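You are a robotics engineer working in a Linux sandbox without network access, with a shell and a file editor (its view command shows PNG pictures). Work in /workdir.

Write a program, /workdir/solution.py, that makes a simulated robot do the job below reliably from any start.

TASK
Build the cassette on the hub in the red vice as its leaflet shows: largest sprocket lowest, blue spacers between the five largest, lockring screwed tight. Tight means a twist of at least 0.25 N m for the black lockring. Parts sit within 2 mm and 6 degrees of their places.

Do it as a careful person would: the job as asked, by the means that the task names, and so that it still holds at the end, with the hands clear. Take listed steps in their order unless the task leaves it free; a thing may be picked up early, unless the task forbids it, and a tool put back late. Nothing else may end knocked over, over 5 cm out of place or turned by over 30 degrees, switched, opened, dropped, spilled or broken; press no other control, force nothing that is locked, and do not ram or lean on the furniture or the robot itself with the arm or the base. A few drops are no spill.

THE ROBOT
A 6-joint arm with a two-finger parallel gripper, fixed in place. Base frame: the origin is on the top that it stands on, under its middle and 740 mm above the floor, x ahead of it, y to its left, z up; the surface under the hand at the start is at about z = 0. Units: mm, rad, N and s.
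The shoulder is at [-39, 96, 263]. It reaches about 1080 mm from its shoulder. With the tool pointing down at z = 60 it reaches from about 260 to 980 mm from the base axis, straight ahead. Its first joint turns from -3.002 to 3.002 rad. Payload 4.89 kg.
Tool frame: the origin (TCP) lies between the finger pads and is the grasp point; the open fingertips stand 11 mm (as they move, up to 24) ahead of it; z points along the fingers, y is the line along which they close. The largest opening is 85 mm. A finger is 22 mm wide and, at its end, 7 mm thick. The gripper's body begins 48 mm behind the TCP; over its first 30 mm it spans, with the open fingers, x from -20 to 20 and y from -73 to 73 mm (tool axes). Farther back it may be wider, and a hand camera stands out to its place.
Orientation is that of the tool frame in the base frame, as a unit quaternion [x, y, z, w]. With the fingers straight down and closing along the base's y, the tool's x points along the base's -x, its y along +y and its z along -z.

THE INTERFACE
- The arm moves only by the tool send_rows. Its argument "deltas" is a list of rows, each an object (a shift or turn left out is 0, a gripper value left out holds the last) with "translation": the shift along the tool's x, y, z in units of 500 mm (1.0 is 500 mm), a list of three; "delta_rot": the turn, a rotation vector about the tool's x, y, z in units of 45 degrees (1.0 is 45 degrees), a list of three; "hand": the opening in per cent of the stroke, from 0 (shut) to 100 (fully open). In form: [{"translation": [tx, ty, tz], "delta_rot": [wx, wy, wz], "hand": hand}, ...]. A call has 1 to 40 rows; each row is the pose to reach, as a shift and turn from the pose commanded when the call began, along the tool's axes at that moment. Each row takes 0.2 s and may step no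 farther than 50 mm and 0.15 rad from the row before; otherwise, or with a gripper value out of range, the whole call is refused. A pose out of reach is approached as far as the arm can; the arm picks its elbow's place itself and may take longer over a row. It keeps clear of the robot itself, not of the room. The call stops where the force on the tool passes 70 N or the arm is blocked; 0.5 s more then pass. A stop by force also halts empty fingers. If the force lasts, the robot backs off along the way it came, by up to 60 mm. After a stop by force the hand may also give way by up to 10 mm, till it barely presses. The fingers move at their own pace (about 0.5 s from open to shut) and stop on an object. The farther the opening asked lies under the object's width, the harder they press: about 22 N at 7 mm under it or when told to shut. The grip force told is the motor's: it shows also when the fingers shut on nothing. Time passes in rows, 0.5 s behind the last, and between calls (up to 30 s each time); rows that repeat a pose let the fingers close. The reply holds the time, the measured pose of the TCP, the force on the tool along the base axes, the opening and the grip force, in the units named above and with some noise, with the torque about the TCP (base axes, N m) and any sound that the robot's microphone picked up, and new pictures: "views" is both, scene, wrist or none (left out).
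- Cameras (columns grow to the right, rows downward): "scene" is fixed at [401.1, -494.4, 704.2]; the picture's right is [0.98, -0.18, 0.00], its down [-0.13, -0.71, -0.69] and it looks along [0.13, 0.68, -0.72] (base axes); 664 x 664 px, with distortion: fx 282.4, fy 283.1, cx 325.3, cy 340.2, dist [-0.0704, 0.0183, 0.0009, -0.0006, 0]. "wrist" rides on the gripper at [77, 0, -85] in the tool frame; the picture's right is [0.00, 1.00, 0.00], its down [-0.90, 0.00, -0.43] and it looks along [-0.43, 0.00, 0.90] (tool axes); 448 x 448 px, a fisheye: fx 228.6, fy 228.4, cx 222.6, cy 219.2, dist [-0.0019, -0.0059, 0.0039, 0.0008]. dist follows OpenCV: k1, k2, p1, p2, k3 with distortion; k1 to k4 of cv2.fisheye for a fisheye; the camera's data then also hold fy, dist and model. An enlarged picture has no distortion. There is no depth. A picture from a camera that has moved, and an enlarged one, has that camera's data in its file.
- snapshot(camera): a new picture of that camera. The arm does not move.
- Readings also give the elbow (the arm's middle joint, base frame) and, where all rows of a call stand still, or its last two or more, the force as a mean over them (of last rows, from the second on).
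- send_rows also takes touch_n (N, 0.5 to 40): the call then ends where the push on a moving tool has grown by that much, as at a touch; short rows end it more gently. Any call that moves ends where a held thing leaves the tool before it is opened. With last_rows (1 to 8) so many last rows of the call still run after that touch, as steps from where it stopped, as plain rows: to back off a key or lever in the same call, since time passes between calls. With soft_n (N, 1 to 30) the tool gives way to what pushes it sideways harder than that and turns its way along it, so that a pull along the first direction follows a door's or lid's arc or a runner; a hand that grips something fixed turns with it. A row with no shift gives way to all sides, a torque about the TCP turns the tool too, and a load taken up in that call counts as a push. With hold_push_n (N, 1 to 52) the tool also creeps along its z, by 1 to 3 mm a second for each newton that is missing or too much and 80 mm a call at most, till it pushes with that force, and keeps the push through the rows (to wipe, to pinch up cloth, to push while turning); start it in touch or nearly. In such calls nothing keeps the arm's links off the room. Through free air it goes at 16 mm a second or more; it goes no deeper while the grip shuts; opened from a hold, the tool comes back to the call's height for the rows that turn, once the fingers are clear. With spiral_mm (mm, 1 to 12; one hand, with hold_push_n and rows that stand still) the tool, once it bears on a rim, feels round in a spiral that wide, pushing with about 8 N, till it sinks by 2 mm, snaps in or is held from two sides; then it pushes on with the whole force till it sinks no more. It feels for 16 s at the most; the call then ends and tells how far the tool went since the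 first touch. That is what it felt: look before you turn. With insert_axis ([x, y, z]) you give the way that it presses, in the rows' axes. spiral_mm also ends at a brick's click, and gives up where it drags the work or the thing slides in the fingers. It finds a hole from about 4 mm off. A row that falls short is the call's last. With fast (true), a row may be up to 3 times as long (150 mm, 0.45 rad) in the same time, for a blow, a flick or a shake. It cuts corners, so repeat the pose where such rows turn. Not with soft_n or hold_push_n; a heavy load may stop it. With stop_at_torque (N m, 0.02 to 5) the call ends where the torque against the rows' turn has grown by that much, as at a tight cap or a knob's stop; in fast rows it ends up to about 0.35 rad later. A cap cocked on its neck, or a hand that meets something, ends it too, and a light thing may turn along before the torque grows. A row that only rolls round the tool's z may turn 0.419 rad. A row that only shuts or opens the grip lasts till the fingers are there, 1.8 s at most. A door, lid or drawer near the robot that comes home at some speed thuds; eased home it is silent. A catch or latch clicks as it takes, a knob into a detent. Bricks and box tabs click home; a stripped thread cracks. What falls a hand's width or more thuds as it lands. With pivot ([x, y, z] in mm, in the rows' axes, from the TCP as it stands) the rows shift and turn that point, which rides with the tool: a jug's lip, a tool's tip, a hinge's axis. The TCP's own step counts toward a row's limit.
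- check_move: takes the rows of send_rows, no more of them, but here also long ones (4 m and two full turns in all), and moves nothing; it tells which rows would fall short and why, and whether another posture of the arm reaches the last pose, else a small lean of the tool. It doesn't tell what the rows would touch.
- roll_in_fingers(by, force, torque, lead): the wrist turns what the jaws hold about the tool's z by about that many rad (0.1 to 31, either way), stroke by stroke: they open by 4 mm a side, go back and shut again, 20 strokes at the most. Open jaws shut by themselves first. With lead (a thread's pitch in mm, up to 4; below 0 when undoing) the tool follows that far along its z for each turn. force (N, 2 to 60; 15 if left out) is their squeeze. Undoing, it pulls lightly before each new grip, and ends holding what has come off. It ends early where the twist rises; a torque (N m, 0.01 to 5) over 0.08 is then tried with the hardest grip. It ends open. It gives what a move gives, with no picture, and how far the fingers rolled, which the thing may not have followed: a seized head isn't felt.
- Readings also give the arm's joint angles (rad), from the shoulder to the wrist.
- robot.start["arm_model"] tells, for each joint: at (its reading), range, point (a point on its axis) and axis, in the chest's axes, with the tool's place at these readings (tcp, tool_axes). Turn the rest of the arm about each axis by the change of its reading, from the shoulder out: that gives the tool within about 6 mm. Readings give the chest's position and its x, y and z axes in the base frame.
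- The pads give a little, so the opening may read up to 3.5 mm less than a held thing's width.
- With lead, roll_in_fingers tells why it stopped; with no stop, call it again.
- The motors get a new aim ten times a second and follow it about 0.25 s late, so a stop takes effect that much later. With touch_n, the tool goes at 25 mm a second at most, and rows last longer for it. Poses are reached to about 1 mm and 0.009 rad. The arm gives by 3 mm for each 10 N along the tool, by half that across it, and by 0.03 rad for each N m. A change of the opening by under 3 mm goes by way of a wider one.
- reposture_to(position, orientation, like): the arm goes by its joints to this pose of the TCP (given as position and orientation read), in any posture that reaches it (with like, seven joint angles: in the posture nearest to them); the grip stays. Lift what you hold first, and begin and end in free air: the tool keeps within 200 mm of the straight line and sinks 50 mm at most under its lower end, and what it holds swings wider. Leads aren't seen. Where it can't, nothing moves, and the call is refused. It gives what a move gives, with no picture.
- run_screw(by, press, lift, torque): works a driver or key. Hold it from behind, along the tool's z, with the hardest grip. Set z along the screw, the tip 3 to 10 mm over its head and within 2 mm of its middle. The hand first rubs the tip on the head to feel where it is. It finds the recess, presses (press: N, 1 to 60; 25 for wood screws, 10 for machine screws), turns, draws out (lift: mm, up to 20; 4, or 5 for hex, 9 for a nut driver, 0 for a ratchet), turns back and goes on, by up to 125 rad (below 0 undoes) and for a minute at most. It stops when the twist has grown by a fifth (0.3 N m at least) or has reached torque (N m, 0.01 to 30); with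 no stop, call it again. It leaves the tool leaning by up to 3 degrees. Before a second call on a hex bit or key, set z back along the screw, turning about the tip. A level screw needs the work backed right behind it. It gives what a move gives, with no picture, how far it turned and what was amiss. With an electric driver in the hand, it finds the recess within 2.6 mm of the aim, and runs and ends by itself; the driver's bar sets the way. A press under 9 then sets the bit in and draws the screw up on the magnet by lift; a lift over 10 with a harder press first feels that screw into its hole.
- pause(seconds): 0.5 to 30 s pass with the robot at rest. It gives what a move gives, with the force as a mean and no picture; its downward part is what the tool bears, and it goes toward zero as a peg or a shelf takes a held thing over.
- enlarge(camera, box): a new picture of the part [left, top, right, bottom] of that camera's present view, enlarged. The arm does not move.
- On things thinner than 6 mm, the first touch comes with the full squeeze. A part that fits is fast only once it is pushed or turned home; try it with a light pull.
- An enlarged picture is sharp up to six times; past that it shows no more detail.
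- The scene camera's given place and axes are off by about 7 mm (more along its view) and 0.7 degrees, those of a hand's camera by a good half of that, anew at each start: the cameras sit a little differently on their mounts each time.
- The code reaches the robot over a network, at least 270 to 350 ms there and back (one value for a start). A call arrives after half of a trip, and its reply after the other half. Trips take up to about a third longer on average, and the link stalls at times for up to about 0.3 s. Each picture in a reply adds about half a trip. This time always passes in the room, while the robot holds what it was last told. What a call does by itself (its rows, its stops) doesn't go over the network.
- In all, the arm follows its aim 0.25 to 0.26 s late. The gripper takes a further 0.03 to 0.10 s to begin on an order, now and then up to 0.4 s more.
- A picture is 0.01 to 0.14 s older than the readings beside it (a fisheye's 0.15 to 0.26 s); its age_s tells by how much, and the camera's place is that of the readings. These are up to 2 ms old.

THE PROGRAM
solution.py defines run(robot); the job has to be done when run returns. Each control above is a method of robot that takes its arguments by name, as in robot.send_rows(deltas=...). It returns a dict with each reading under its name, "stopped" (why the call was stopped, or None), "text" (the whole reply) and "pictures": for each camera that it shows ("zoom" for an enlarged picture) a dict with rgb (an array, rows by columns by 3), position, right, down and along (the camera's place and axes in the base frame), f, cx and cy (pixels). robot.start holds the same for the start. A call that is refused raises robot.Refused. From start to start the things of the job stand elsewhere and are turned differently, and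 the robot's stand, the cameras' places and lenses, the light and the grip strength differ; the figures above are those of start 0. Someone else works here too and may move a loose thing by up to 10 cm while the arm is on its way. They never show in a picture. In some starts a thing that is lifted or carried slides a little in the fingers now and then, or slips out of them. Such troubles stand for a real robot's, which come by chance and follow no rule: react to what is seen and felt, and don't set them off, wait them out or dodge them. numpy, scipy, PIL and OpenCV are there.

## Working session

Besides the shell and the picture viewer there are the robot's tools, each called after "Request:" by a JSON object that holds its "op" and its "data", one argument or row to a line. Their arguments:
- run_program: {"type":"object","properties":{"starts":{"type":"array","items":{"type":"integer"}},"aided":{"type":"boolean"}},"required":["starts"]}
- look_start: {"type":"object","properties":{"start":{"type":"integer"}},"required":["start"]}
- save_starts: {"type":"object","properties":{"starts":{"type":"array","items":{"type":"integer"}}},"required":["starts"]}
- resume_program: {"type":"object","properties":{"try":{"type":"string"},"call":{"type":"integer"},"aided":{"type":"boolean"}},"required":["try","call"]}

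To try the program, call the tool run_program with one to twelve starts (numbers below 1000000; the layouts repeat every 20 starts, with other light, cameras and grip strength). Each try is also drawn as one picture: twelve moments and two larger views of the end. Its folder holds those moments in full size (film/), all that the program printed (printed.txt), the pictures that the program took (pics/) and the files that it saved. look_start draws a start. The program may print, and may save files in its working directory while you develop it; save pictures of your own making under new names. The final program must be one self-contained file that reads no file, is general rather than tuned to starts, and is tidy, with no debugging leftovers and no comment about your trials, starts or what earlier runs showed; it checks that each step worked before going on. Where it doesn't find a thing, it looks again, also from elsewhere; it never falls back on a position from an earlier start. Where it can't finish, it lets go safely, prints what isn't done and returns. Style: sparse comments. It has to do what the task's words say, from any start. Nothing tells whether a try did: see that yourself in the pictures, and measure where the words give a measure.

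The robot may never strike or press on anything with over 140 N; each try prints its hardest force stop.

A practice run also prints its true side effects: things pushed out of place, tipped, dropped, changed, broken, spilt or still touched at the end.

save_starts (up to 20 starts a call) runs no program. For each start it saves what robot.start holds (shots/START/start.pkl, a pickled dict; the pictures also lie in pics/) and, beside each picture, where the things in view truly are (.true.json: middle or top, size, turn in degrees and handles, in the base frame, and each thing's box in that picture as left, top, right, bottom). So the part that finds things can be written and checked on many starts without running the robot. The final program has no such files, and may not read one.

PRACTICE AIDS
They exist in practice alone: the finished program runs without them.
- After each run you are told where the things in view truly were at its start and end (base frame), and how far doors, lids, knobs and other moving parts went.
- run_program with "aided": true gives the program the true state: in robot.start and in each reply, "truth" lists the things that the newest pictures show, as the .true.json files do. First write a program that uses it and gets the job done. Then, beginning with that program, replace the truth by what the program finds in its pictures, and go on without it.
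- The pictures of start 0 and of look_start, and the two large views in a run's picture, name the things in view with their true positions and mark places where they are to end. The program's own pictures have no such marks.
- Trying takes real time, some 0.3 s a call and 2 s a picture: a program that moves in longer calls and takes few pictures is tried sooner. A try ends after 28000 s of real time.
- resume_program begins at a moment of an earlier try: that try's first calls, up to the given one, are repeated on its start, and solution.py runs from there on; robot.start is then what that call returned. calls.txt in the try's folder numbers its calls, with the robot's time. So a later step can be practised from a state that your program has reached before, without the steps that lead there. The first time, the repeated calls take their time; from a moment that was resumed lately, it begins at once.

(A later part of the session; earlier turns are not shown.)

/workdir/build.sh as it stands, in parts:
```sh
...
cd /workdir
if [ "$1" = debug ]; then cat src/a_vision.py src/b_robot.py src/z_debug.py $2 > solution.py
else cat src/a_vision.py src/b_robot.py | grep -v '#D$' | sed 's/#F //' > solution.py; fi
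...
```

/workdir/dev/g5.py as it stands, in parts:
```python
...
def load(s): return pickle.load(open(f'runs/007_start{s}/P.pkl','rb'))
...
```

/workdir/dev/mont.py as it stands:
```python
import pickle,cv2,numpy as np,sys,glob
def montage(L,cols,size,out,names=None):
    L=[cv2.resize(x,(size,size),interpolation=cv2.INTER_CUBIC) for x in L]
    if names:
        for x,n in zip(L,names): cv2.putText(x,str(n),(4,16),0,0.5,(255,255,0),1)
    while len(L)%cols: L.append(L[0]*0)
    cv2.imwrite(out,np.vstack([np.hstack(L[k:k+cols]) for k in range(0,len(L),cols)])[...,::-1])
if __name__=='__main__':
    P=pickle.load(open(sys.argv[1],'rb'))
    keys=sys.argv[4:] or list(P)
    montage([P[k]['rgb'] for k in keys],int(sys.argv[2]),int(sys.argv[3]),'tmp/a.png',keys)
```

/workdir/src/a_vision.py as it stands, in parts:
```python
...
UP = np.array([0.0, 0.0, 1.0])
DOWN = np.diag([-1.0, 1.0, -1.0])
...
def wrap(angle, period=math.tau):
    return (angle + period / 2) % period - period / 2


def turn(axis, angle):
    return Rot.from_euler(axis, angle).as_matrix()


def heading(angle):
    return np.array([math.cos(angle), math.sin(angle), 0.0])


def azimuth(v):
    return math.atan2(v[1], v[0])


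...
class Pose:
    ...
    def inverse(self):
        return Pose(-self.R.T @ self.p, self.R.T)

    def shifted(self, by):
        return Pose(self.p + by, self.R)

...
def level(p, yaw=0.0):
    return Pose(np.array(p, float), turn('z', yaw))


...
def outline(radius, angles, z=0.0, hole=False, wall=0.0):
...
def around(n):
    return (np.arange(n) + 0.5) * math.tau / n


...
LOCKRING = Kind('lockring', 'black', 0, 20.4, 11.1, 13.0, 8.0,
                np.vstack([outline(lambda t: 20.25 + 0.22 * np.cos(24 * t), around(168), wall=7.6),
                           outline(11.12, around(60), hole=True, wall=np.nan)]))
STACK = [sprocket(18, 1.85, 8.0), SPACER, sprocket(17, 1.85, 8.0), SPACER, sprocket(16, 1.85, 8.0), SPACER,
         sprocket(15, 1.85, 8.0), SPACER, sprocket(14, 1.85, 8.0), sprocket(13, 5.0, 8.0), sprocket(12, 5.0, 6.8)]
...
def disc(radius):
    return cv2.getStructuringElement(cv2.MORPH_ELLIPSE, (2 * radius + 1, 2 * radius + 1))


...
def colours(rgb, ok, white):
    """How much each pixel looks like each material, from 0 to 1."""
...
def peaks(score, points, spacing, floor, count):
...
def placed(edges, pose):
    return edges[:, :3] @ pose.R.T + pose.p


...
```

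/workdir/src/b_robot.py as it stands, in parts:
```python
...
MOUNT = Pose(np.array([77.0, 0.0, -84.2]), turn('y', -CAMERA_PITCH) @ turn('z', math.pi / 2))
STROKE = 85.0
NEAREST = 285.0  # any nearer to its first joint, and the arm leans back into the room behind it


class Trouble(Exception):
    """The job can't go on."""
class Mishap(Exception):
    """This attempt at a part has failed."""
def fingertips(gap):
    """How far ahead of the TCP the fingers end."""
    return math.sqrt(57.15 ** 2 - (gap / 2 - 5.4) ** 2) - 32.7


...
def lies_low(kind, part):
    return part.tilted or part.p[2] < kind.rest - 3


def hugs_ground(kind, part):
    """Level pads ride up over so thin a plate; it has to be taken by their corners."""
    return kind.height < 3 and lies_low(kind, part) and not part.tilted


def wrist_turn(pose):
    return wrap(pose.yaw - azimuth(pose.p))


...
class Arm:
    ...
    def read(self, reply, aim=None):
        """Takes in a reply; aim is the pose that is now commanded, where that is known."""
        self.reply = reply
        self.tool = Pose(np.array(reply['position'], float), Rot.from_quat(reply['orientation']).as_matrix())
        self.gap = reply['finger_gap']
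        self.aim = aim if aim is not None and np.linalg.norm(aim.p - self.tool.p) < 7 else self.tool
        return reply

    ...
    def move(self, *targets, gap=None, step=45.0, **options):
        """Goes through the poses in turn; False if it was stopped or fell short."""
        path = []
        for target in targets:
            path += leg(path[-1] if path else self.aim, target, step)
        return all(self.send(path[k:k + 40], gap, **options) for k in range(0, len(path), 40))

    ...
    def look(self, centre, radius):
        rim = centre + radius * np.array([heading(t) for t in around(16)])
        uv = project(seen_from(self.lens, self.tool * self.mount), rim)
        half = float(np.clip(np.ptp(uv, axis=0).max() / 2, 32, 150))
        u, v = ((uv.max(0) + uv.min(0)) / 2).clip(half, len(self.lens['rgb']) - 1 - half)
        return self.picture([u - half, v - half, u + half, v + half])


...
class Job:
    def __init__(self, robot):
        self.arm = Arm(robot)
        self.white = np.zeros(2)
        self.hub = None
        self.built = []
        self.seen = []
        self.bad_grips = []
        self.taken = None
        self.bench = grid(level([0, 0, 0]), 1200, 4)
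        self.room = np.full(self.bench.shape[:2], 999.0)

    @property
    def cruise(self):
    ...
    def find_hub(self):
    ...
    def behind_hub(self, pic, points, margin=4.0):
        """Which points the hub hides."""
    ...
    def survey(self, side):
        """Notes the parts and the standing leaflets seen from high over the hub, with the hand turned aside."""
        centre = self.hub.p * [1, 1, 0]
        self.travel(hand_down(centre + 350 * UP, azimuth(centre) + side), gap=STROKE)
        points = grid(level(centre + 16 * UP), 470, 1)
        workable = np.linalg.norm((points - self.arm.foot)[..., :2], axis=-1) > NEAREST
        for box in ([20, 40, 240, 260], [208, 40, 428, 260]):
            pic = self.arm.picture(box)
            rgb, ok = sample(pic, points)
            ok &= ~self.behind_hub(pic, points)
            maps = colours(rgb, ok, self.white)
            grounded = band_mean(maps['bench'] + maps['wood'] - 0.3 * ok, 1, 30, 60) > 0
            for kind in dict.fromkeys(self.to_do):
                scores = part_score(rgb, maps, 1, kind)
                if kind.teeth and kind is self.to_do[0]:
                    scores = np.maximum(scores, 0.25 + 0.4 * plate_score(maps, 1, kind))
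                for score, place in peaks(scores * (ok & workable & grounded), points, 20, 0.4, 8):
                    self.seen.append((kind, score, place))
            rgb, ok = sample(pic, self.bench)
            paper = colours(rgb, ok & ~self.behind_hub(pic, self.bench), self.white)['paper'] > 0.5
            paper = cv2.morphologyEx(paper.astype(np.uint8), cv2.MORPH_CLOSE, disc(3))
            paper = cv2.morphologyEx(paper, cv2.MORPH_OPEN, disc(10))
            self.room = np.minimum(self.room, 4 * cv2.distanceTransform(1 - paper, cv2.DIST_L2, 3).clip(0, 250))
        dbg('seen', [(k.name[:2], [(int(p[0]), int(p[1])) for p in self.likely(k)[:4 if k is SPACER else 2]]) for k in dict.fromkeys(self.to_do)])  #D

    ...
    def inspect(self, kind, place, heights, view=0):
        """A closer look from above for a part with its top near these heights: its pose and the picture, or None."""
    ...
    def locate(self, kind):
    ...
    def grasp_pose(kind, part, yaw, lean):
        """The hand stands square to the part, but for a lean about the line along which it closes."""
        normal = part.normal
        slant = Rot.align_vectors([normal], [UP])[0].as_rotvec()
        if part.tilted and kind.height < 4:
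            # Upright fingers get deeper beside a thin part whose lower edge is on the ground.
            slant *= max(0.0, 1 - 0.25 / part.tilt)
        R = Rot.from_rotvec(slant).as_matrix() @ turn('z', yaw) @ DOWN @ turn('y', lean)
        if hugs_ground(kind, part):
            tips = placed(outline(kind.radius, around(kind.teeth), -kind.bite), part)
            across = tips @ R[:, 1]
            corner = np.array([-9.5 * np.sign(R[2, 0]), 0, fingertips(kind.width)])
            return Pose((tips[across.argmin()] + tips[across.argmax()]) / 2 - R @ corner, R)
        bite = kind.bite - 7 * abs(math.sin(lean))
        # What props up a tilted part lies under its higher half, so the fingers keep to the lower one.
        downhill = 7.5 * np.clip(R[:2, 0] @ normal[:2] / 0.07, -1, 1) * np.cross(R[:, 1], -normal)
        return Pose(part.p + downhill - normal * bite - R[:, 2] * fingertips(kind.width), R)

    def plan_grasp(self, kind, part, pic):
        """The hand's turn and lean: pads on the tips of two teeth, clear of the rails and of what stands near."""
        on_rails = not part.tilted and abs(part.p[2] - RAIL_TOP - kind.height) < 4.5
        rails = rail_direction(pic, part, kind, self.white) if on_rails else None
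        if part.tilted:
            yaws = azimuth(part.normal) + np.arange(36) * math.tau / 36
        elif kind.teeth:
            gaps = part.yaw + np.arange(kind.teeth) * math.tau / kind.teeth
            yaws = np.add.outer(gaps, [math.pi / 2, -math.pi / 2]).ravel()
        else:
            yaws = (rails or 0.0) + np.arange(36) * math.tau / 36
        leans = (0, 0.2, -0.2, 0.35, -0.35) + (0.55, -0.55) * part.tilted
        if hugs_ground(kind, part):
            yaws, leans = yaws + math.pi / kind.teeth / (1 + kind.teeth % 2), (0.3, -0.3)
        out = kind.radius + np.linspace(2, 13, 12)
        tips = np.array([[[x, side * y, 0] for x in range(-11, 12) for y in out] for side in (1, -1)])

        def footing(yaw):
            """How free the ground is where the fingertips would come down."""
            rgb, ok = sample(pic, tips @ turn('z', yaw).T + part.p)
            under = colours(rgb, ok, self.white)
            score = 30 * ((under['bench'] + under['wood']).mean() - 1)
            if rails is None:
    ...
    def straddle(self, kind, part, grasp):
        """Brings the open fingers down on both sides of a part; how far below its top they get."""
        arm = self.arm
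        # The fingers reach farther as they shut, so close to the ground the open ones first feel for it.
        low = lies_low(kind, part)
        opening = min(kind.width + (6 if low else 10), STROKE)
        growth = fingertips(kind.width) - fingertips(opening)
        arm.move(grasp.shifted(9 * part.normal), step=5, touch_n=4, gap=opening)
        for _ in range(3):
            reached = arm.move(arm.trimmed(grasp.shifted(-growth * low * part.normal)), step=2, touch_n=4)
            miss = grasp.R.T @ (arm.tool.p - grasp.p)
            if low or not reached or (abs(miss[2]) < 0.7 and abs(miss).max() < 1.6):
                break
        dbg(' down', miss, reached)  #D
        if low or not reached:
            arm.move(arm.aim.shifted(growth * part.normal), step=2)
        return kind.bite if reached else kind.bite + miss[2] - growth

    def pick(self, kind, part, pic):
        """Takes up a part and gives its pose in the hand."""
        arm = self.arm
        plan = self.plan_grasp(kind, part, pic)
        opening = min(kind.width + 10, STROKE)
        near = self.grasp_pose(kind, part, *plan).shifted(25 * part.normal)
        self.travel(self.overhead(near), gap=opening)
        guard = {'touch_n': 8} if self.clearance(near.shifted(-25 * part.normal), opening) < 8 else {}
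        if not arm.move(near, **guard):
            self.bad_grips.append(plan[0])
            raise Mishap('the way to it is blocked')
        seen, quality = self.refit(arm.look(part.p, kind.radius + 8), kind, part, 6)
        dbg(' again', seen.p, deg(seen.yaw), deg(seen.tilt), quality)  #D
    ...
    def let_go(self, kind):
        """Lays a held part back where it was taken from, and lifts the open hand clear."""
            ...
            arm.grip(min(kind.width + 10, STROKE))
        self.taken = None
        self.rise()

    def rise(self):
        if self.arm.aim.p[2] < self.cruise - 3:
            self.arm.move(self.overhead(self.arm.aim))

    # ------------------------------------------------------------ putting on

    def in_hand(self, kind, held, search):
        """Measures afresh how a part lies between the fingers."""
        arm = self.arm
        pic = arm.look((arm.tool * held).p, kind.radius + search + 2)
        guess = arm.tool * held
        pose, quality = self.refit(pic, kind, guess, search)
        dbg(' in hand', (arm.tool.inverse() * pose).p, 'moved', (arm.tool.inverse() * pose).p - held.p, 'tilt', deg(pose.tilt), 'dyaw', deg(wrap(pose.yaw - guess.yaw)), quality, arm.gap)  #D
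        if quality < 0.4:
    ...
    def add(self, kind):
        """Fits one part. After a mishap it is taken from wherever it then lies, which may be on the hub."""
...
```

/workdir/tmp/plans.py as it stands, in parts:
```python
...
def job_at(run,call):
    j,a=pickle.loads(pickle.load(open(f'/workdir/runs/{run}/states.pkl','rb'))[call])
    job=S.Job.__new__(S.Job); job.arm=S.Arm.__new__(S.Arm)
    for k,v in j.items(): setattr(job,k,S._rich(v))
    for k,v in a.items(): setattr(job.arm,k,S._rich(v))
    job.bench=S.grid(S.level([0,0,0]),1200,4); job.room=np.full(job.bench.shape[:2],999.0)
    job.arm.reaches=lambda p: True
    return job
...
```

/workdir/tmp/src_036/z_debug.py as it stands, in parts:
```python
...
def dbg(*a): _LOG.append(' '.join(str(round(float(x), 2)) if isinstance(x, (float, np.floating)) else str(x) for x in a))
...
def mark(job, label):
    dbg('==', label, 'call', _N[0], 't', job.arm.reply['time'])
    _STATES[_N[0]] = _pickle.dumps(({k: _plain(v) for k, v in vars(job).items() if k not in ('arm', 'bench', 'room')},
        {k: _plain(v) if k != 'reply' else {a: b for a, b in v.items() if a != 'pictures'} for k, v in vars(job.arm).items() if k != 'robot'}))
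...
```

View /workdir/tmp/a.png

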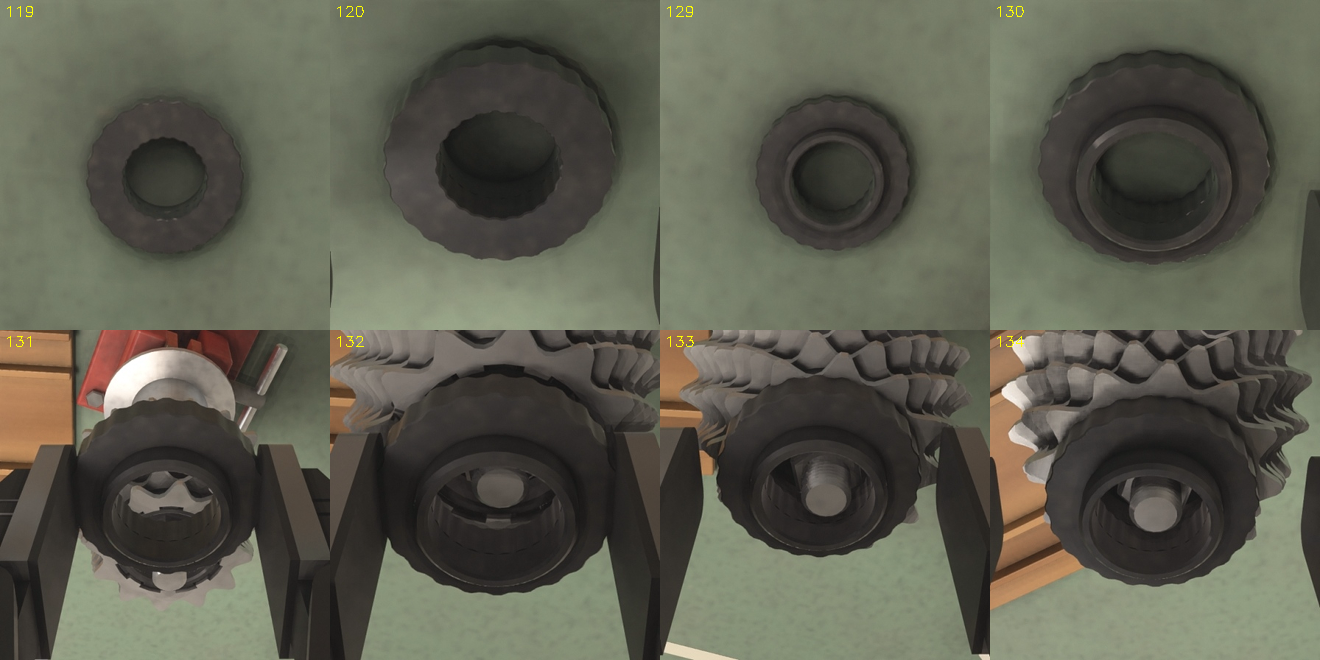

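```bash
cd /workdir && ls shots/0 shots/0/pics; python3 - <<'E'
import sys,glob; sys.path.insert(0,'dev')
from mont import montage
import cv2,json
ims=[cv2.imread(glob.glob(f'shots/{s}/pics/*scene.png')[0])[60:520,100:560,::-1] for s in (0,1,2,3,5,9,12,16)]
montage(ims,4,400,'tmp/a.png',[0,1,2,3,5,9,12,16])
t=json.load(open(glob.glob('shots/0/pics/*scene.true.json')[0]))
for x in (t if isinstance(t,list) else t.get('things',t)): print(str(x)[:200])
E
```

```text
shots/0:
pics
start.pkl

shots/0/pics:
000_scene.json
000_scene.png
000_scene.true.json
000_wrist.json
000_wrist.png
000_wrist.true.json
{'name': 'eighteen-tooth sprocket', 'centre': [396.0, 68.0, 15.0], 'size': [74.0, 73.0, 2.0], 'yaw': -13.0, 'tilt': 1, 'foot_top_z': [13.0, 16.0], 'box': [280, 359, 305, 378]}
{'name': 'sprocket spacer', 'centre': [789.0, 268.0, 15.0], 'size': [42.0, 40.0, 3.0], 'yaw': -3.0, 'tilt': 0, 'foot_top_z': [14.0, 17.0], 'box': [384, 308, 396, 316]}
{'name': 'seventeen-tooth sprocket', 'centre': [420.0, 170.0, 15.0], 'size': [70.0, 69.0, 2.0], 'yaw': -13.0, 'tilt': 1, 'foot_top_z': [13.0, 16.0], 'box': [286, 337, 307, 352]}
{'name': 'sprocket spacer', 'centre': [866.0, 119.0, 15.0], 'size': [42.0, 40.0, 3.0], 'yaw': -3.0, 'tilt': 0, 'foot_top_z': [14.0, 17.0], 'box': [419, 332, 432, 341]}
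{'name': 'sixteen-tooth sprocket', 'centre': [444.0, 270.0, 15.0], 'size': [66.0, 65.0, 2.0], 'yaw': -13.0, 'tilt': 1, 'foot_top_z': [13.0, 16.0], 'box': [291, 317, 309, 330]}
{'name': 'sprocket spacer', 'centre': [870.0, 194.0, 15.0], 'size': [42.0, 40.0, 3.0], 'yaw': -3.0, 'tilt': 0, 'foot_top_z': [14.0, 17.0], 'box': [412, 318, 423, 326]}
{'name': 'fifteen-tooth sprocket', 'centre': [493.0, 45.0, 15.0], 'size': [62.0, 61.0, 2.0], 'yaw': -13.0, 'tilt': 1, 'foot_top_z': [13.0, 16.0], 'box': [315, 361, 334, 378]}
{'name': 'sprocket spacer', 'centre': [874.0, 268.0, 15.0], 'size': [42.0, 40.0, 3.0], 'yaw': -3.0, 'tilt': 0, 'foot_top_z': [14.0, 17.0], 'box': [405, 305, 416, 313]}
{'name': 'fourteen-tooth sprocket', 'centre': [517.0, 147.0, 15.0], 'size': [58.0, 57.0, 2.0], 'yaw': -13.0, 'tilt': 1, 'foot_top_z': [14.0, 16.0], 'box': [317, 338, 334, 352]}
{'name': 'thirteen-tooth sprocket', 'centre': [541.0, 247.0, 16.0], 'size': [54.0, 53.0, 5.0], 'yaw': -13.0, 'tilt': 1, 'foot_top_z': [14.0, 19.0], 'box': [320, 318, 334, 329]}
{'name': 'twelve-tooth sprocket', 'centre': [781.0, 133.0, 16.0], 'size': [50.0, 50.0, 5.0], 'yaw': -3.0, 'tilt': 1, 'foot_top_z': [14.0, 19.0], 'box': [394, 331, 409, 342]}
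{'name': 'black lockring', 'centre': [755.0, 385.0, 7.0], 'size': [41.0, 41.0, 13.0], 'yaw': 18.0, 'tilt': 0, 'foot_top_z': [0.0, 13.0], 'box': [367, 292, 377, 300]}
{'name': 'leaflet', 'centre': [75.0, 542.0, 133.0], 'size': [420.0, 193.0, 265.0], 'yaw': 0.0, 'tilt': 0, 'foot_top_z': [0.0, 265.0], 'box': [127, 224, 257, 316]}
{'name': 'ball ring', 'centre': [280.0, 348.0, 8.0], 'size': [58.0, 58.0, 16.0], 'yaw': 0.0, 'tilt': 0, 'foot_top_z': [0.0, 16.0], 'box': [246, 310, 262, 323]}
{'name': 'leaflet', 'centre': [551.0, 533.0, 133.0], 'size': [420.0, 193.0, 265.0], 'yaw': 1.0, 'tilt': 0, 'foot_top_z': [0.0, 265.0], 'box': [257, 213, 369, 302]}
{'name': 'large ball cage', 'centre': [185.0, 383.0, 3.0], 'size': [46.0, 46.0, 6.0], 'yaw': 0.0, 'tilt': 0, 'foot_top_z': [0.0, 6.0], 'box': [224, 311, 236, 320]}
```

View /workdir/tmp/a.png

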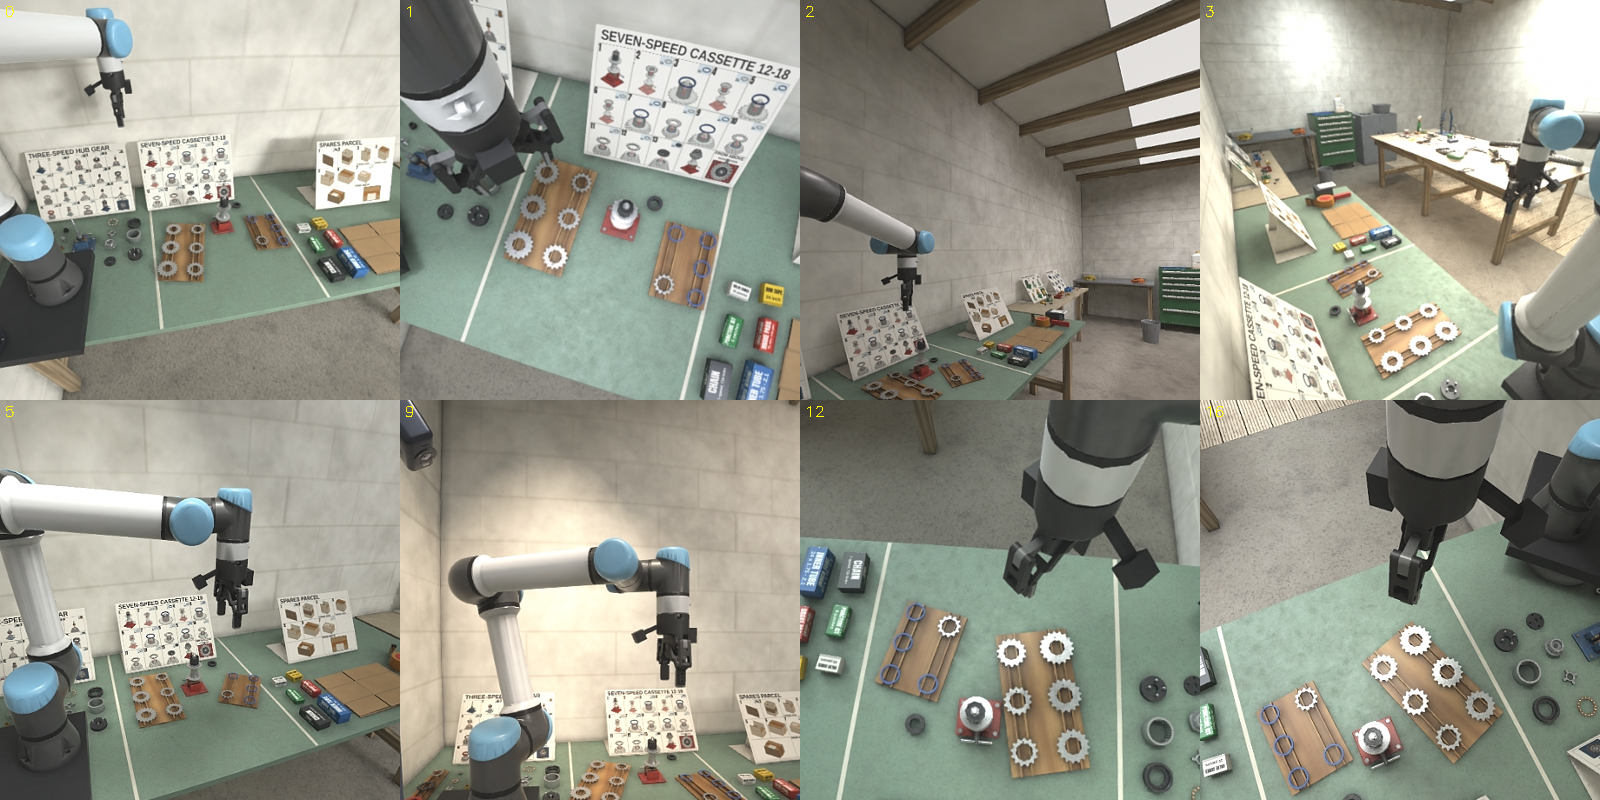

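```bash
cd /workdir && cp -r src tmp/src_036b && python3 - <<'E'
b=open('src/b_robot.py').read()
def rep(x,y):
    global b
    assert b.count(x)==1,x
    b=b.replace(x,y)
rep("return part.tilted or part.p[2] < kind.rest - 3","return part.tilted or part.p[2] < max(kind.rest - 3, 11)")
rep('''def wrist_turn(pose):''','''def grip_turns(kind, part):
    """The turns of the hand that set the pads on the tips of two teeth, or a pad's corner on one."""
    if part.tilted or not kind.teeth:
        return azimuth(part.normal) + np.arange(36) * math.tau / 36
    gaps = part.yaw + np.arange(kind.teeth) * math.tau / kind.teeth
    aside = math.pi / kind.teeth / (1 + kind.teeth % 2) if hugs_ground(kind, part) else 0.0
    return np.add.outer(gaps + aside, [math.pi / 2, -math.pi / 2]).ravel()


def wrist_turn(pose):''')
rep('''        if part.tilted:
            yaws = azimuth(part.normal) + np.arange(36) * math.tau / 36
        elif kind.teeth:
            gaps = part.yaw + np.arange(kind.teeth) * math.tau / kind.teeth
            yaws = np.add.outer(gaps, [math.pi / 2, -math.pi / 2]).ravel()
        else:
            yaws = (rails or 0.0) + np.arange(36) * math.tau / 36
        leans = (0, 0.2, -0.2, 0.35, -0.35) + (0.55, -0.55) * part.tilted
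        if hugs_ground(kind, part):
            yaws, leans = yaws + math.pi / kind.teeth / (1 + kind.teeth % 2), (0.3, -0.3)
''','''        yaws = grip_turns(kind, part) + (0.0 if kind.teeth or rails is None else rails)
        leans = (0.3, -0.3) if hugs_ground(kind, part) else (0, 0.2, -0.2, 0.35, -0.35) + (0.55, -0.55) * part.tilted
''')
rep('''        if hugs_ground(kind, part):
            tips = placed(outline(kind.radius, around(kind.teeth), -kind.bite), part)
            across = tips @ R[:, 1]
            corner = np.array([-9.5 * np.sign(R[2, 0]), 0, fingertips(kind.width)])
''','''        if hugs_ground(kind, part) or lean == STEEP:
            tips = placed(outline(kind.radius, around(kind.teeth or 360), -kind.bite), part)
            across = tips @ R[:, 1]
            corner = np.array([-11 * np.sign(lean), 0, fingertips(kind.width)])
            corner += R.T @ heading(yaw) * -1.1 / math.tan(2 * lean)
''')
rep("        growth = fingertips(kind.width) - fingertips(opening)\n","        growth = (fingertips(opening) - fingertips(kind.width)) * (grasp.R[:, 2] @ part.normal)\n")
rep('''    def pick(self, kind, part, pic):
        """Takes up a part and gives its pose in the hand."""
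        arm = self.arm
        plan = self.plan_grasp(kind, part, pic)
''','''    def pick(self, kind, part, pic, plan=None):
        """Takes up a part and gives its pose in the hand."""
        arm = self.arm
        plan = plan or self.plan_grasp(kind, part, pic)
''')
rep("STROKE = 85.0\n","STROKE = 85.0\nSTEEP, STEEP_BACK = 1.05, -0.8  # the leans at which the hand still clears the bench, camera up and camera down\n")
rep('''        self.room = np.full(self.bench.shape[:2], 999.0)
''','''        self.room = np.full(self.bench.shape[:2], 999.0)
        self.bare = np.zeros(self.bench.shape[:2], np.uint8)
''')
rep('''            paper = colours(rgb, ok & ~self.behind_hub(pic, self.bench), self.white)['paper'] > 0.5
            paper = cv2.morphologyEx(paper.astype(np.uint8), cv2.MORPH_CLOSE, disc(3))
''','''            ok &= ~self.behind_hub(pic, self.bench)
            maps = colours(rgb, ok, self.white)
            self.bare[ok] = maps['bench'][ok]
            paper = cv2.morphologyEx((maps['paper'] > 0.5).astype(np.uint8), cv2.MORPH_CLOSE, disc(3))
''')
rep('''    # ------------------------------------------------------------ putting on
''','''    def bare_spot(self):
        """The middle of the widest stretch of bare bench in easy reach."""
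        free = 4 * cv2.distanceTransform(cv2.morphologyEx(self.bare, cv2.MORPH_CLOSE, disc(2)), cv2.DIST_L2, 3)
        reach, from_hub = (np.linalg.norm((self.bench - p)[..., :2], axis=-1) for p in (self.arm.foot, self.hub.p))
        found = peaks(free * (abs(reach - 600) < 150) * (from_hub < 400) * (self.room > 200), self.bench, 50, 60, 1)
        dbg(' spot', found)  #D
        if not found:
            raise Trouble('there is no room to turn a part over')
        return found[0][1]

    def turn_over(self, kind, part, pic):
        """Takes a part from the bare bench with a steep lean, and leans back till it topples off its edge."""
        arm, spot = self.arm, self.bare_spot()
        held = self.pick(kind, part, pic)
        swing = azimuth(spot) - azimuth(part.p)
        self.taken = level(spot + (kind.height - 2) * UP, part.yaw + swing) * held.inverse()
        self.let_go(kind)
        found = self.inspect(kind, self.seen[-1][2], (kind.height,))
        if not found or found[0].tilted:
            raise Mishap('it does not lie flat for turning over')
        yaw = min(grip_turns(kind, found[0]), key=lambda t: abs(wrap(t - azimuth(spot - self.hub.p))))
        held = self.pick(kind, *found, plan=(yaw, STEEP))
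        R = turn('z', yaw + math.pi) @ DOWN @ turn('y', STEEP_BACK)
        self.taken = Pose(spot + (kind.radius - 4) * UP - R @ held.p, R)
        self.let_go(kind)

    # ------------------------------------------------------------ putting on
''')
open('src/b_robot.py','w').write(b)
d=open('src/z_debug.py').read().replace("('arm', 'bench', 'room')","('arm', 'bench', 'room', 'bare')")
open('src/z_debug.py','w').write(d)
p=open('tmp/plans.py').read().replace("job.arm.reaches=","job.bare=np.zeros(job.bench.shape[:2],np.uint8); job.arm.reaches=")
open('tmp/plans.py','w').write(p)
E
cat > tmp/x6.py <<'E'

# dev only: drill for turning parts over
_let_go = Job.let_go
def _build(self):
    self.find_hub()
    self.survey(0); self.survey(1.57)
    pick = int(self.hub.p[0] * 1e4) % 2
    for kind in ([LOCKRING, STACK[10], STACK[0]] if pick else [LOCKRING, STACK[9], STACK[6]]):
        mark(self, kind.name)
        try:
            found = self.locate(kind)
            self.turn_over(kind, *found)
            dbg('released at', self.seen[-1][2], self.arm.reply['text'][-100:].replace('\n', ' '))
            place = self.seen[-1][2]
            for view in (0, 2):
                f = self.inspect(kind, place, (kind.height,), view)
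            if f:
                tool = self.grasp_pose(kind, f[0], self.arm.aim.yaw, 0.3).shifted(30 * UP)
                self.arm.move(tool)
                self.arm.look(f[0].p, kind.radius + 8)
                self.rise()
        except (Mishap, Trouble) as m:
            dbg('MISHAP', m)
            self.let_go(kind)
        self.bare[np.linalg.norm((self.bench - self.seen[-1][2])[..., :2], axis=-1) < 40] = 0
    self.built = STACK + [LOCKRING]
Job.build = _build
E
./build.sh debug tmp/x6.py && python3 - <<'E'
import sys; sys.path.insert(0,'/workdir/tmp')
from plans import *
k=S.STACK[0]; part=S.level([600,0,1.85],0.1)
for lean in (0.3,-0.3,1.05):
    g=S.Job.grasp_pose(k,part,0.1+math.pi/2+math.pi/18,lean)
    c=g.p+g.R@np.array([-11*np.sign(lean),0,S.fingertips(k.width)])
    print(lean,g.p,'corner',c-part.p,'tool frame',(g.inverse()*part).p, 'wrist dir',-g.R[:,2])
import pickle
st=pickle.load(open('/workdir/shots/0/start.pkl','rb')); print(st['arm_model'])
E
```

```text
0.3 [601.22  -4.32  11.35] corner [-0.44  1.55 -8.  ] tool frame [-7.1   0.    7.75] wrist dir [-0.08  0.28  0.96]
-0.3 [598.78   4.32  11.35] corner [ 0.44 -1.55 -8.  ] tool frame [ 7.1  -0.    7.75] wrist dir [ 0.08 -0.28  0.96]
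1.05 [598.15   6.57  10.82] corner [ 0.17 -0.62 -8.  ] tool frame [-4.38  0.   10.38] wrist dir [-0.24  0.83  0.5 ]
{'at': [0.8039, 0.00628, 0.0, 1.66086, 1.66714, 1.5708, 0.8046], 'range': [[-2.96706, 2.96706], [-1.65806, 1.95477], [0.0, 0.0], [0.03491, 2.86234], [-1.15192, 4.76475], [-2.96706, 2.96706], [-3.05433, 3.05433]], 'point': [[60.0, 0.0, 0.0], [-39.4, 95.8, 0.0], [-39.4, 95.8, 0.0], [56.8, 6.8, 425.0], [327.6, 287.7, 387.3], [236.2, 375.9, 387.3], [305.5, 447.9, 287.3]], 'axis': [[0.0, 0.0, 1.0], [-0.72, 0.694, 0.0], [0.0, 0.0, 0.0], [-0.72, 0.694, 0.0], [0.72, -0.694, 0.0], [-0.694, -0.72, 0.0001], [-0.0001, -0.0001, -1.0]], 'slides': [False, False, False, False, False, False, False], 'tcp': [305.5, 447.9, 145.3], 'tool_axes': [[-1.0, 0.0008, 0.0001], [0.0008, 1.0, -0.0001], [-0.0001, -0.0001, -1.0]]}
```

Request:
{"op": "run_program", "data": {
  "starts": [0,1,3,5,12,16]
}}

```text
start 0: the program ran to its end; ended at 267 s after 124 calls; force stops 0; side effects: none; picture: runs/037_start0/film.png
truly, at the start (base frame, mm): eighteen-tooth sprocket middle [396.0, 68.0, 15.0], turned -13.0 degrees; sprocket spacer middle [789.0, 268.0, 15.0], turned -3.0 degrees; seventeen-tooth sprocket middle [420.0, 170.0, 15.0], turned -13.0 degrees; sprocket spacer middle [866.0, 119.0, 15.0], turned -3.0 degrees; sixteen-tooth sprocket middle [444.0, 270.0, 15.0], turned -13.0 degrees; sprocket spacer middle [870.0, 194.0, 15.0], turned -3.0 degrees; fifteen-tooth sprocket middle [493.0, 45.0, 15.0], turned -13.0 degrees; sprocket spacer middle [874.0, 268.0, 15.0], turned -3.0 degrees; fourteen-tooth sprocket middle [517.0, 147.0, 15.0], turned -13.0 degrees; thirteen-tooth sprocket middle [541.0, 247.0, 16.0], turned -13.0 degrees; twelve-tooth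 sprocket middle [781.0, 133.0, 16.0], turned -3.0 degrees; black lockring middle [755.0, 385.0, 7.0], turned 18.0 degrees; leaflet middle [75.0, 542.0, 133.0], turned 0.0 degrees; ball ring middle [280.0, 348.0, 8.0], turned 0.0 degrees; leaflet middle [551.0, 533.0, 133.0], turned 1.0 degrees; large ball cage middle [185.0, 383.0, 3.0], turned 0.0 degrees
truly, at the end (base frame, mm): eighteen-tooth sprocket middle [641.0, 85.0, 1.0], turned -175.0 degrees; sprocket spacer middle [789.0, 268.0, 15.0], turned -3.0 degrees; seventeen-tooth sprocket middle [420.0, 170.0, 15.0], turned -13.0 degrees; sprocket spacer middle [866.0, 119.0, 15.0], turned -3.0 degrees; sixteen-tooth sprocket middle [444.0, 270.0, 15.0], turned -13.0 degrees; sprocket spacer middle [870.0, 194.0, 15.0], turned -3.0 degrees; fifteen-tooth sprocket middle [493.0, 45.0, 15.0], turned -13.0 degrees; sprocket spacer middle [874.0, 268.0, 15.0], turned -3.0 degrees; fourteen-tooth sprocket middle [517.0, 147.0, 15.0], turned -13.0 degrees; thirteen-tooth sprocket middle [541.0, 247.0, 16.0], turned -13.0 degrees; twelve-tooth sprocket middle [808.0, -32.0, 10.0], turned -16.0 degrees; black lockring middle [786.0, -27.0, 7.0], turned 73.0 degrees; sprocket rest middle [469.0, 159.0, 7.0], turned -13.0 degrees; spacer rest middle [827.0, 196.0, 7.0], turned -3.0 degrees; puncture kit middle [990.0, 73.0, 11.0], turned 86.0 degrees; valve core box middle [985.0, 173.0, 12.0], turned -5.0 degrees
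The cassette is built and its lockring is tight.

start 1: the program ran to its end; ended at 318 s after 144 calls; force stops 0; side effects: none; picture: runs/037_start1/film.png
truly, at the start (base frame, mm): eighteen-tooth sprocket middle [204.0, 382.0, 15.0], turned 44.0 degrees; sprocket spacer middle [371.0, 753.0, 15.0], turned 46.0 degrees; seventeen-tooth sprocket middle [131.0, 458.0, 15.0], turned 44.0 degrees; sprocket spacer middle [534.0, 713.0, 15.0], turned 46.0 degrees; sixteen-tooth sprocket middle [61.0, 532.0, 15.0], turned 44.0 degrees; sprocket spacer middle [480.0, 765.0, 15.0], turned 46.0 degrees; fifteen-tooth sprocket middle [276.0, 450.0, 15.0], turned 44.0 degrees; sprocket spacer middle [426.0, 817.0, 15.0], turned 46.0 degrees; fourteen-tooth sprocket middle [204.0, 527.0, 15.0], turned 44.0 degrees; thirteen-tooth sprocket middle [133.0, 601.0, 16.0], turned 44.0 degrees; twelve-tooth sprocket middle [468.0, 659.0, 16.0], turned 46.0 degrees; black lockring middle [273.0, 748.0, 7.0], turned 42.0 degrees; sprocket rest middle [168.0, 492.0, 7.0], turned 44.0 degrees; gear ring middle [15.0, 380.0, 15.0], turned 45.0 degrees; planet cage middle [79.0, 316.0, 14.0], turned 45.0 degrees; ball ring middle [-49.0, 444.0, 8.0], turned 45.0 degrees
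truly, at the end (base frame, mm): eighteen-tooth sprocket middle [595.0, 526.0, 1.0], turned 24.0 degrees; sprocket spacer middle [371.0, 753.0, 15.0], turned 46.0 degrees; seventeen-tooth sprocket middle [132.0, 458.0, 15.0], turned 44.0 degrees; sprocket spacer middle [534.0, 713.0, 15.0], turned 46.0 degrees; sixteen-tooth sprocket middle [61.0, 532.0, 15.0], turned 44.0 degrees; sprocket spacer middle [480.0, 765.0, 15.0], turned 46.0 degrees; fifteen-tooth sprocket middle [276.0, 450.0, 15.0], turned 44.0 degrees; sprocket spacer middle [426.0, 817.0, 15.0], turned 46.0 degrees; fourteen-tooth sprocket middle [204.0, 527.0, 15.0], turned 44.0 degrees; thirteen-tooth sprocket middle [133.0, 601.0, 16.0], turned 44.0 degrees; twelve-tooth sprocket middle [401.0, 320.0, 3.0], turned -146.0 degrees; black lockring middle [477.0, 457.0, 7.0], turned -83.0 degrees; chain box middle [729.0, 656.0, 14.0], turned 138.0 degrees; puncture kit middle [648.0, 751.0, 11.0], turned 131.0 degrees; spacer rest middle [450.0, 735.0, 7.0], turned 46.0 degrees; inner tube box middle [786.0, 727.0, 21.0], turned 133.0 degrees
The cassette is built and its lockring is tight.

start 3: the program ran to its end; ended at 302 s after 143 calls; force stops 0; side effects: none; picture: runs/037_start3/film.png
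truly, at the start (base frame, mm): eighteen-tooth sprocket middle [380.0, 107.0, 15.0], turned -1.0 degrees; sprocket spacer middle [742.0, 321.0, 16.0], turned 8.0 degrees; seventeen-tooth sprocket middle [381.0, 212.0, 15.0], turned -1.0 degrees; sprocket spacer middle [847.0, 190.0, 16.0], turned 8.0 degrees; sixteen-tooth sprocket middle [383.0, 315.0, 15.0], turned -1.0 degrees; sprocket spacer middle [836.0, 264.0, 16.0], turned 8.0 degrees; fifteen-tooth sprocket middle [480.0, 106.0, 15.0], turned -1.0 degrees; sprocket spacer middle [825.0, 338.0, 16.0], turned 8.0 degrees; fourteen-tooth sprocket middle [481.0, 211.0, 15.0], turned -1.0 degrees; thirteen-tooth sprocket middle [483.0, 314.0, 16.0], turned -1.0 degrees; twelve-tooth sprocket middle [761.0, 187.0, 16.0], turned 8.0 degrees; black lockring middle [659.0, 393.0, 7.0], turned 27.0 degrees
truly, at the end (base frame, mm): eighteen-tooth sprocket middle [787.0, 84.0, 1.0], turned -5.0 degrees; sprocket spacer middle [742.0, 321.0, 16.0], turned 8.0 degrees; seventeen-tooth sprocket middle [381.0, 212.0, 15.0], turned -1.0 degrees; sprocket spacer middle [847.0, 190.0, 16.0], turned 8.0 degrees; sixteen-tooth sprocket middle [383.0, 315.0, 15.0], turned -1.0 degrees; sprocket spacer middle [836.0, 264.0, 16.0], turned 8.0 degrees; fifteen-tooth sprocket middle [480.0, 106.0, 15.0], turned -1.0 degrees; sprocket spacer middle [825.0, 338.0, 16.0], turned 8.0 degrees; fourteen-tooth sprocket middle [481.0, 211.0, 15.0], turned -1.0 degrees; thirteen-tooth sprocket middle [483.0, 314.0, 16.0], turned -1.0 degrees; twelve-tooth sprocket middle [583.0, 176.0, 3.0], turned 132.0 degrees; black lockring middle [636.0, 94.0, 7.0], turned -156.0 degrees; puncture kit middle [940.0, 123.0, 11.0], turned 86.0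 degrees; chain box middle [930.0, -2.0, 14.0], turned 93.0 degrees; spacer rest middle [794.0, 258.0, 7.0], turned 8.0 degrees; valve core box middle [935.0, 223.0, 12.0], turned -5.0 degrees
The cassette is built and its lockring is tight.

start 5: the program ran to its end; ended at 311 s after 143 calls; force stops 0; side effects: none; picture: runs/037_start5/film.png
truly, at the start (base frame, mm): eighteen-tooth sprocket middle [338.0, 154.0, 15.0], turned -2.0 degrees; sprocket spacer middle [727.0, 274.0, 15.0], turned -35.0 degrees; seventeen-tooth sprocket middle [342.0, 259.0, 15.0], turned -2.0 degrees; sprocket spacer middle [714.0, 106.0, 15.0], turned -35.0 degrees; sixteen-tooth sprocket middle [345.0, 362.0, 15.0], turned -2.0 degrees; sprocket spacer middle [757.0, 168.0, 15.0], turned -35.0 degrees; fifteen-tooth sprocket middle [438.0, 151.0, 15.0], turned -2.0 degrees; sprocket spacer middle [800.0, 229.0, 15.0], turned -35.0 degrees; fourteen-tooth sprocket middle [441.0, 256.0, 15.0], turned -2.0 degrees; thirteen-tooth sprocket middle [445.0, 359.0, 16.0], turned -2.0 degrees; twelve-tooth sprocket middle [650.0, 163.0, 16.0], turned -35.0 degrees; black lockring middle [685.0, 399.0, 7.0], turned 33.0 degrees
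truly, at the end (base frame, mm): eighteen-tooth sprocket middle [553.0, 72.0, 1.0], turned -140.0 degrees; sprocket spacer middle [727.0, 274.0, 15.0], turned -35.0 degrees; seventeen-tooth sprocket middle [342.0, 259.0, 15.0], turned -2.0 degrees; sprocket spacer middle [714.0, 106.0, 15.0], turned -35.0 degrees; sixteen-tooth sprocket middle [345.0, 362.0, 15.0], turned -2.0 degrees; sprocket spacer middle [757.0, 168.0, 15.0], turned -35.0 degrees; fifteen-tooth sprocket middle [438.0, 151.0, 15.0], turned -2.0 degrees; sprocket spacer middle [800.0, 229.0, 15.0], turned -35.0 degrees; fourteen-tooth sprocket middle [441.0, 256.0, 15.0], turned -2.0 degrees; thirteen-tooth sprocket middle [445.0, 359.0, 16.0], turned -2.0 degrees; twelve-tooth sprocket middle [739.0, 48.0, 3.0], turned 84.0 degrees; black lockring middle [566.0, -20.0, 7.0], turned -150.0 degrees; spacer rest middle [722.0, 192.0, 7.0], turned -35.0 degrees; sprocket rest middle [391.0, 258.0, 7.0], turned -2.0 degrees; puncture kit middle [890.0, 73.0, 11.0], turned 86.0 degrees; valve core box middle [885.0, 173.0, 12.0], turned -5.0 degrees
The cassette is built and its lockring is tight.

start 12: the program ran to its end; ended at 303 s after 145 calls; force stops 0; side effects: none; picture: runs/037_start12/film.png
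truly, at the start (base frame, mm): eighteen-tooth sprocket middle [282.0, 416.0, 15.0], turned 56.0 degrees; sprocket spacer middle [400.0, 680.0, 15.0], turned 32.0 degrees; seventeen-tooth sprocket middle [195.0, 475.0, 15.0], turned 56.0 degrees; sprocket spacer middle [549.0, 603.0, 15.0], turned 32.0 degrees; sixteen-tooth sprocket middle [109.0, 533.0, 15.0], turned 56.0 degrees; sprocket spacer middle [509.0, 666.0, 15.0], turned 32.0 degrees; fifteen-tooth sprocket middle [338.0, 499.0, 15.0], turned 56.0 degrees; sprocket spacer middle [469.0, 730.0, 15.0], turned 32.0 degrees; fourteen-tooth sprocket middle [251.0, 558.0, 15.0], turned 56.0 degrees; thirteen-tooth sprocket middle [165.0, 616.0, 16.0], turned 56.0 degrees; twelve-tooth sprocket middle [472.0, 566.0, 16.0], turned 32.0 degrees; black lockring middle [352.0, 751.0, 7.0], turned 70.0 degrees; sprocket rest middle [223.0, 517.0, 7.0], turned 56.0 degrees; spacer rest middle [473.0, 644.0, 7.0], turned 32.0 degrees; planet cage middle [79.0, 316.0, 14.0], turned 45.0 degrees
truly, at the end (base frame, mm): eighteen-tooth sprocket middle [601.0, 471.0, 1.0], turned -80.0 degrees; sprocket spacer middle [400.0, 680.0, 15.0], turned 32.0 degrees; seventeen-tooth sprocket middle [195.0, 475.0, 15.0], turned 56.0 degrees; sprocket spacer middle [549.0, 603.0, 15.0], turned 32.0 degrees; sixteen-tooth sprocket middle [109.0, 533.0, 15.0], turned 56.0 degrees; sprocket spacer middle [509.0, 666.0, 15.0], turned 32.0 degrees; fifteen-tooth sprocket middle [338.0, 499.0, 15.0], turned 56.0 degrees; sprocket spacer middle [469.0, 730.0, 15.0], turned 32.0 degrees; fourteen-tooth sprocket middle [251.0, 558.0, 15.0], turned 56.0 degrees; thirteen-tooth sprocket middle [165.0, 616.0, 16.0], turned 56.0 degrees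; twelve-tooth sprocket middle [399.0, 287.0, 3.0], turned -160.0 degrees; black lockring middle [477.0, 401.0, 7.0], turned -155.0 degrees; spacer rest middle [473.0, 644.0, 7.0], turned 32.0 degrees; chain box middle [729.0, 656.0, 14.0], turned 138.0 degrees; puncture kit middle [648.0, 751.0, 11.0], turned 131.0 degrees; inner tube box middle [786.0, 727.0, 21.0], turned 133.0 degrees
The cassette is built and its lockring is tight.

start 16: the program ran to its end; ended at 306 s after 139 calls; force stops 0; side effects: none; picture: runs/037_start16/film.png
truly, at the start (base frame, mm): eighteen-tooth sprocket middle [281.0, 399.0, 15.0], turned 64.0 degrees; sprocket spacer middle [351.0, 703.0, 15.0], turned 52.0 degrees; seventeen-tooth sprocket middle [186.0, 445.0, 15.0], turned 64.0 degrees; sprocket spacer middle [517.0, 681.0, 15.0], turned 52.0 degrees; sixteen-tooth sprocket middle [94.0, 490.0, 15.0], turned 64.0 degrees; sprocket spacer middle [458.0, 727.0, 15.0], turned 52.0 degrees; fifteen-tooth sprocket middle [324.0, 489.0, 15.0], turned 64.0 degrees; sprocket spacer middle [399.0, 773.0, 15.0], turned 52.0 degrees; fourteen-tooth sprocket middle [230.0, 535.0, 15.0], turned 64.0 degrees; thirteen-tooth sprocket middle [137.0, 580.0, 16.0], turned 64.0 degrees; twelve-tooth sprocket middle [457.0, 620.0, 16.0], turned 52.0 degrees; black lockring middle [276.0, 778.0, 7.0], turned 63.0 degrees; sprocket rest middle [208.0, 490.0, 7.0], turned 64.0 degrees
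truly, at the end (base frame, mm): eighteen-tooth sprocket middle [589.0, 541.0, 1.0], turned -106.0 degrees; sprocket spacer middle [351.0, 703.0, 15.0], turned 52.0 degrees; seventeen-tooth sprocket middle [186.0, 445.0, 15.0], turned 64.0 degrees; sprocket spacer middle [517.0, 681.0, 15.0], turned 52.0 degrees; sixteen-tooth sprocket middle [94.0, 490.0, 15.0], turned 64.0 degrees; sprocket spacer middle [458.0, 727.0, 15.0], turned 52.0 degrees; fifteen-tooth sprocket middle [325.0, 489.0, 15.0], turned 64.0 degrees; sprocket spacer middle [399.0, 773.0, 15.0], turned 52.0 degrees; fourteen-tooth sprocket middle [230.0, 535.0, 15.0], turned 64.0 degrees; thirteen-tooth sprocket middle [137.0, 580.0, 16.0], turned 64.0 degrees; twelve-tooth sprocket middle [424.0, 327.0, 3.0], turned -141.0 degrees; black lockring middle [504.0, 447.0, 7.0], turned -100.0 degrees; chain box middle [729.0, 656.0, 14.0], turned 138.0 degrees; puncture kit middle [648.0, 751.0, 11.0], turned 131.0 degrees; spacer rest middle [432.0, 693.0, 7.0], turned 52.0 degrees; inner tube box middle [786.0, 727.0, 21.0], turned 133.0 degrees
The cassette is built and its lockring is tight.
```

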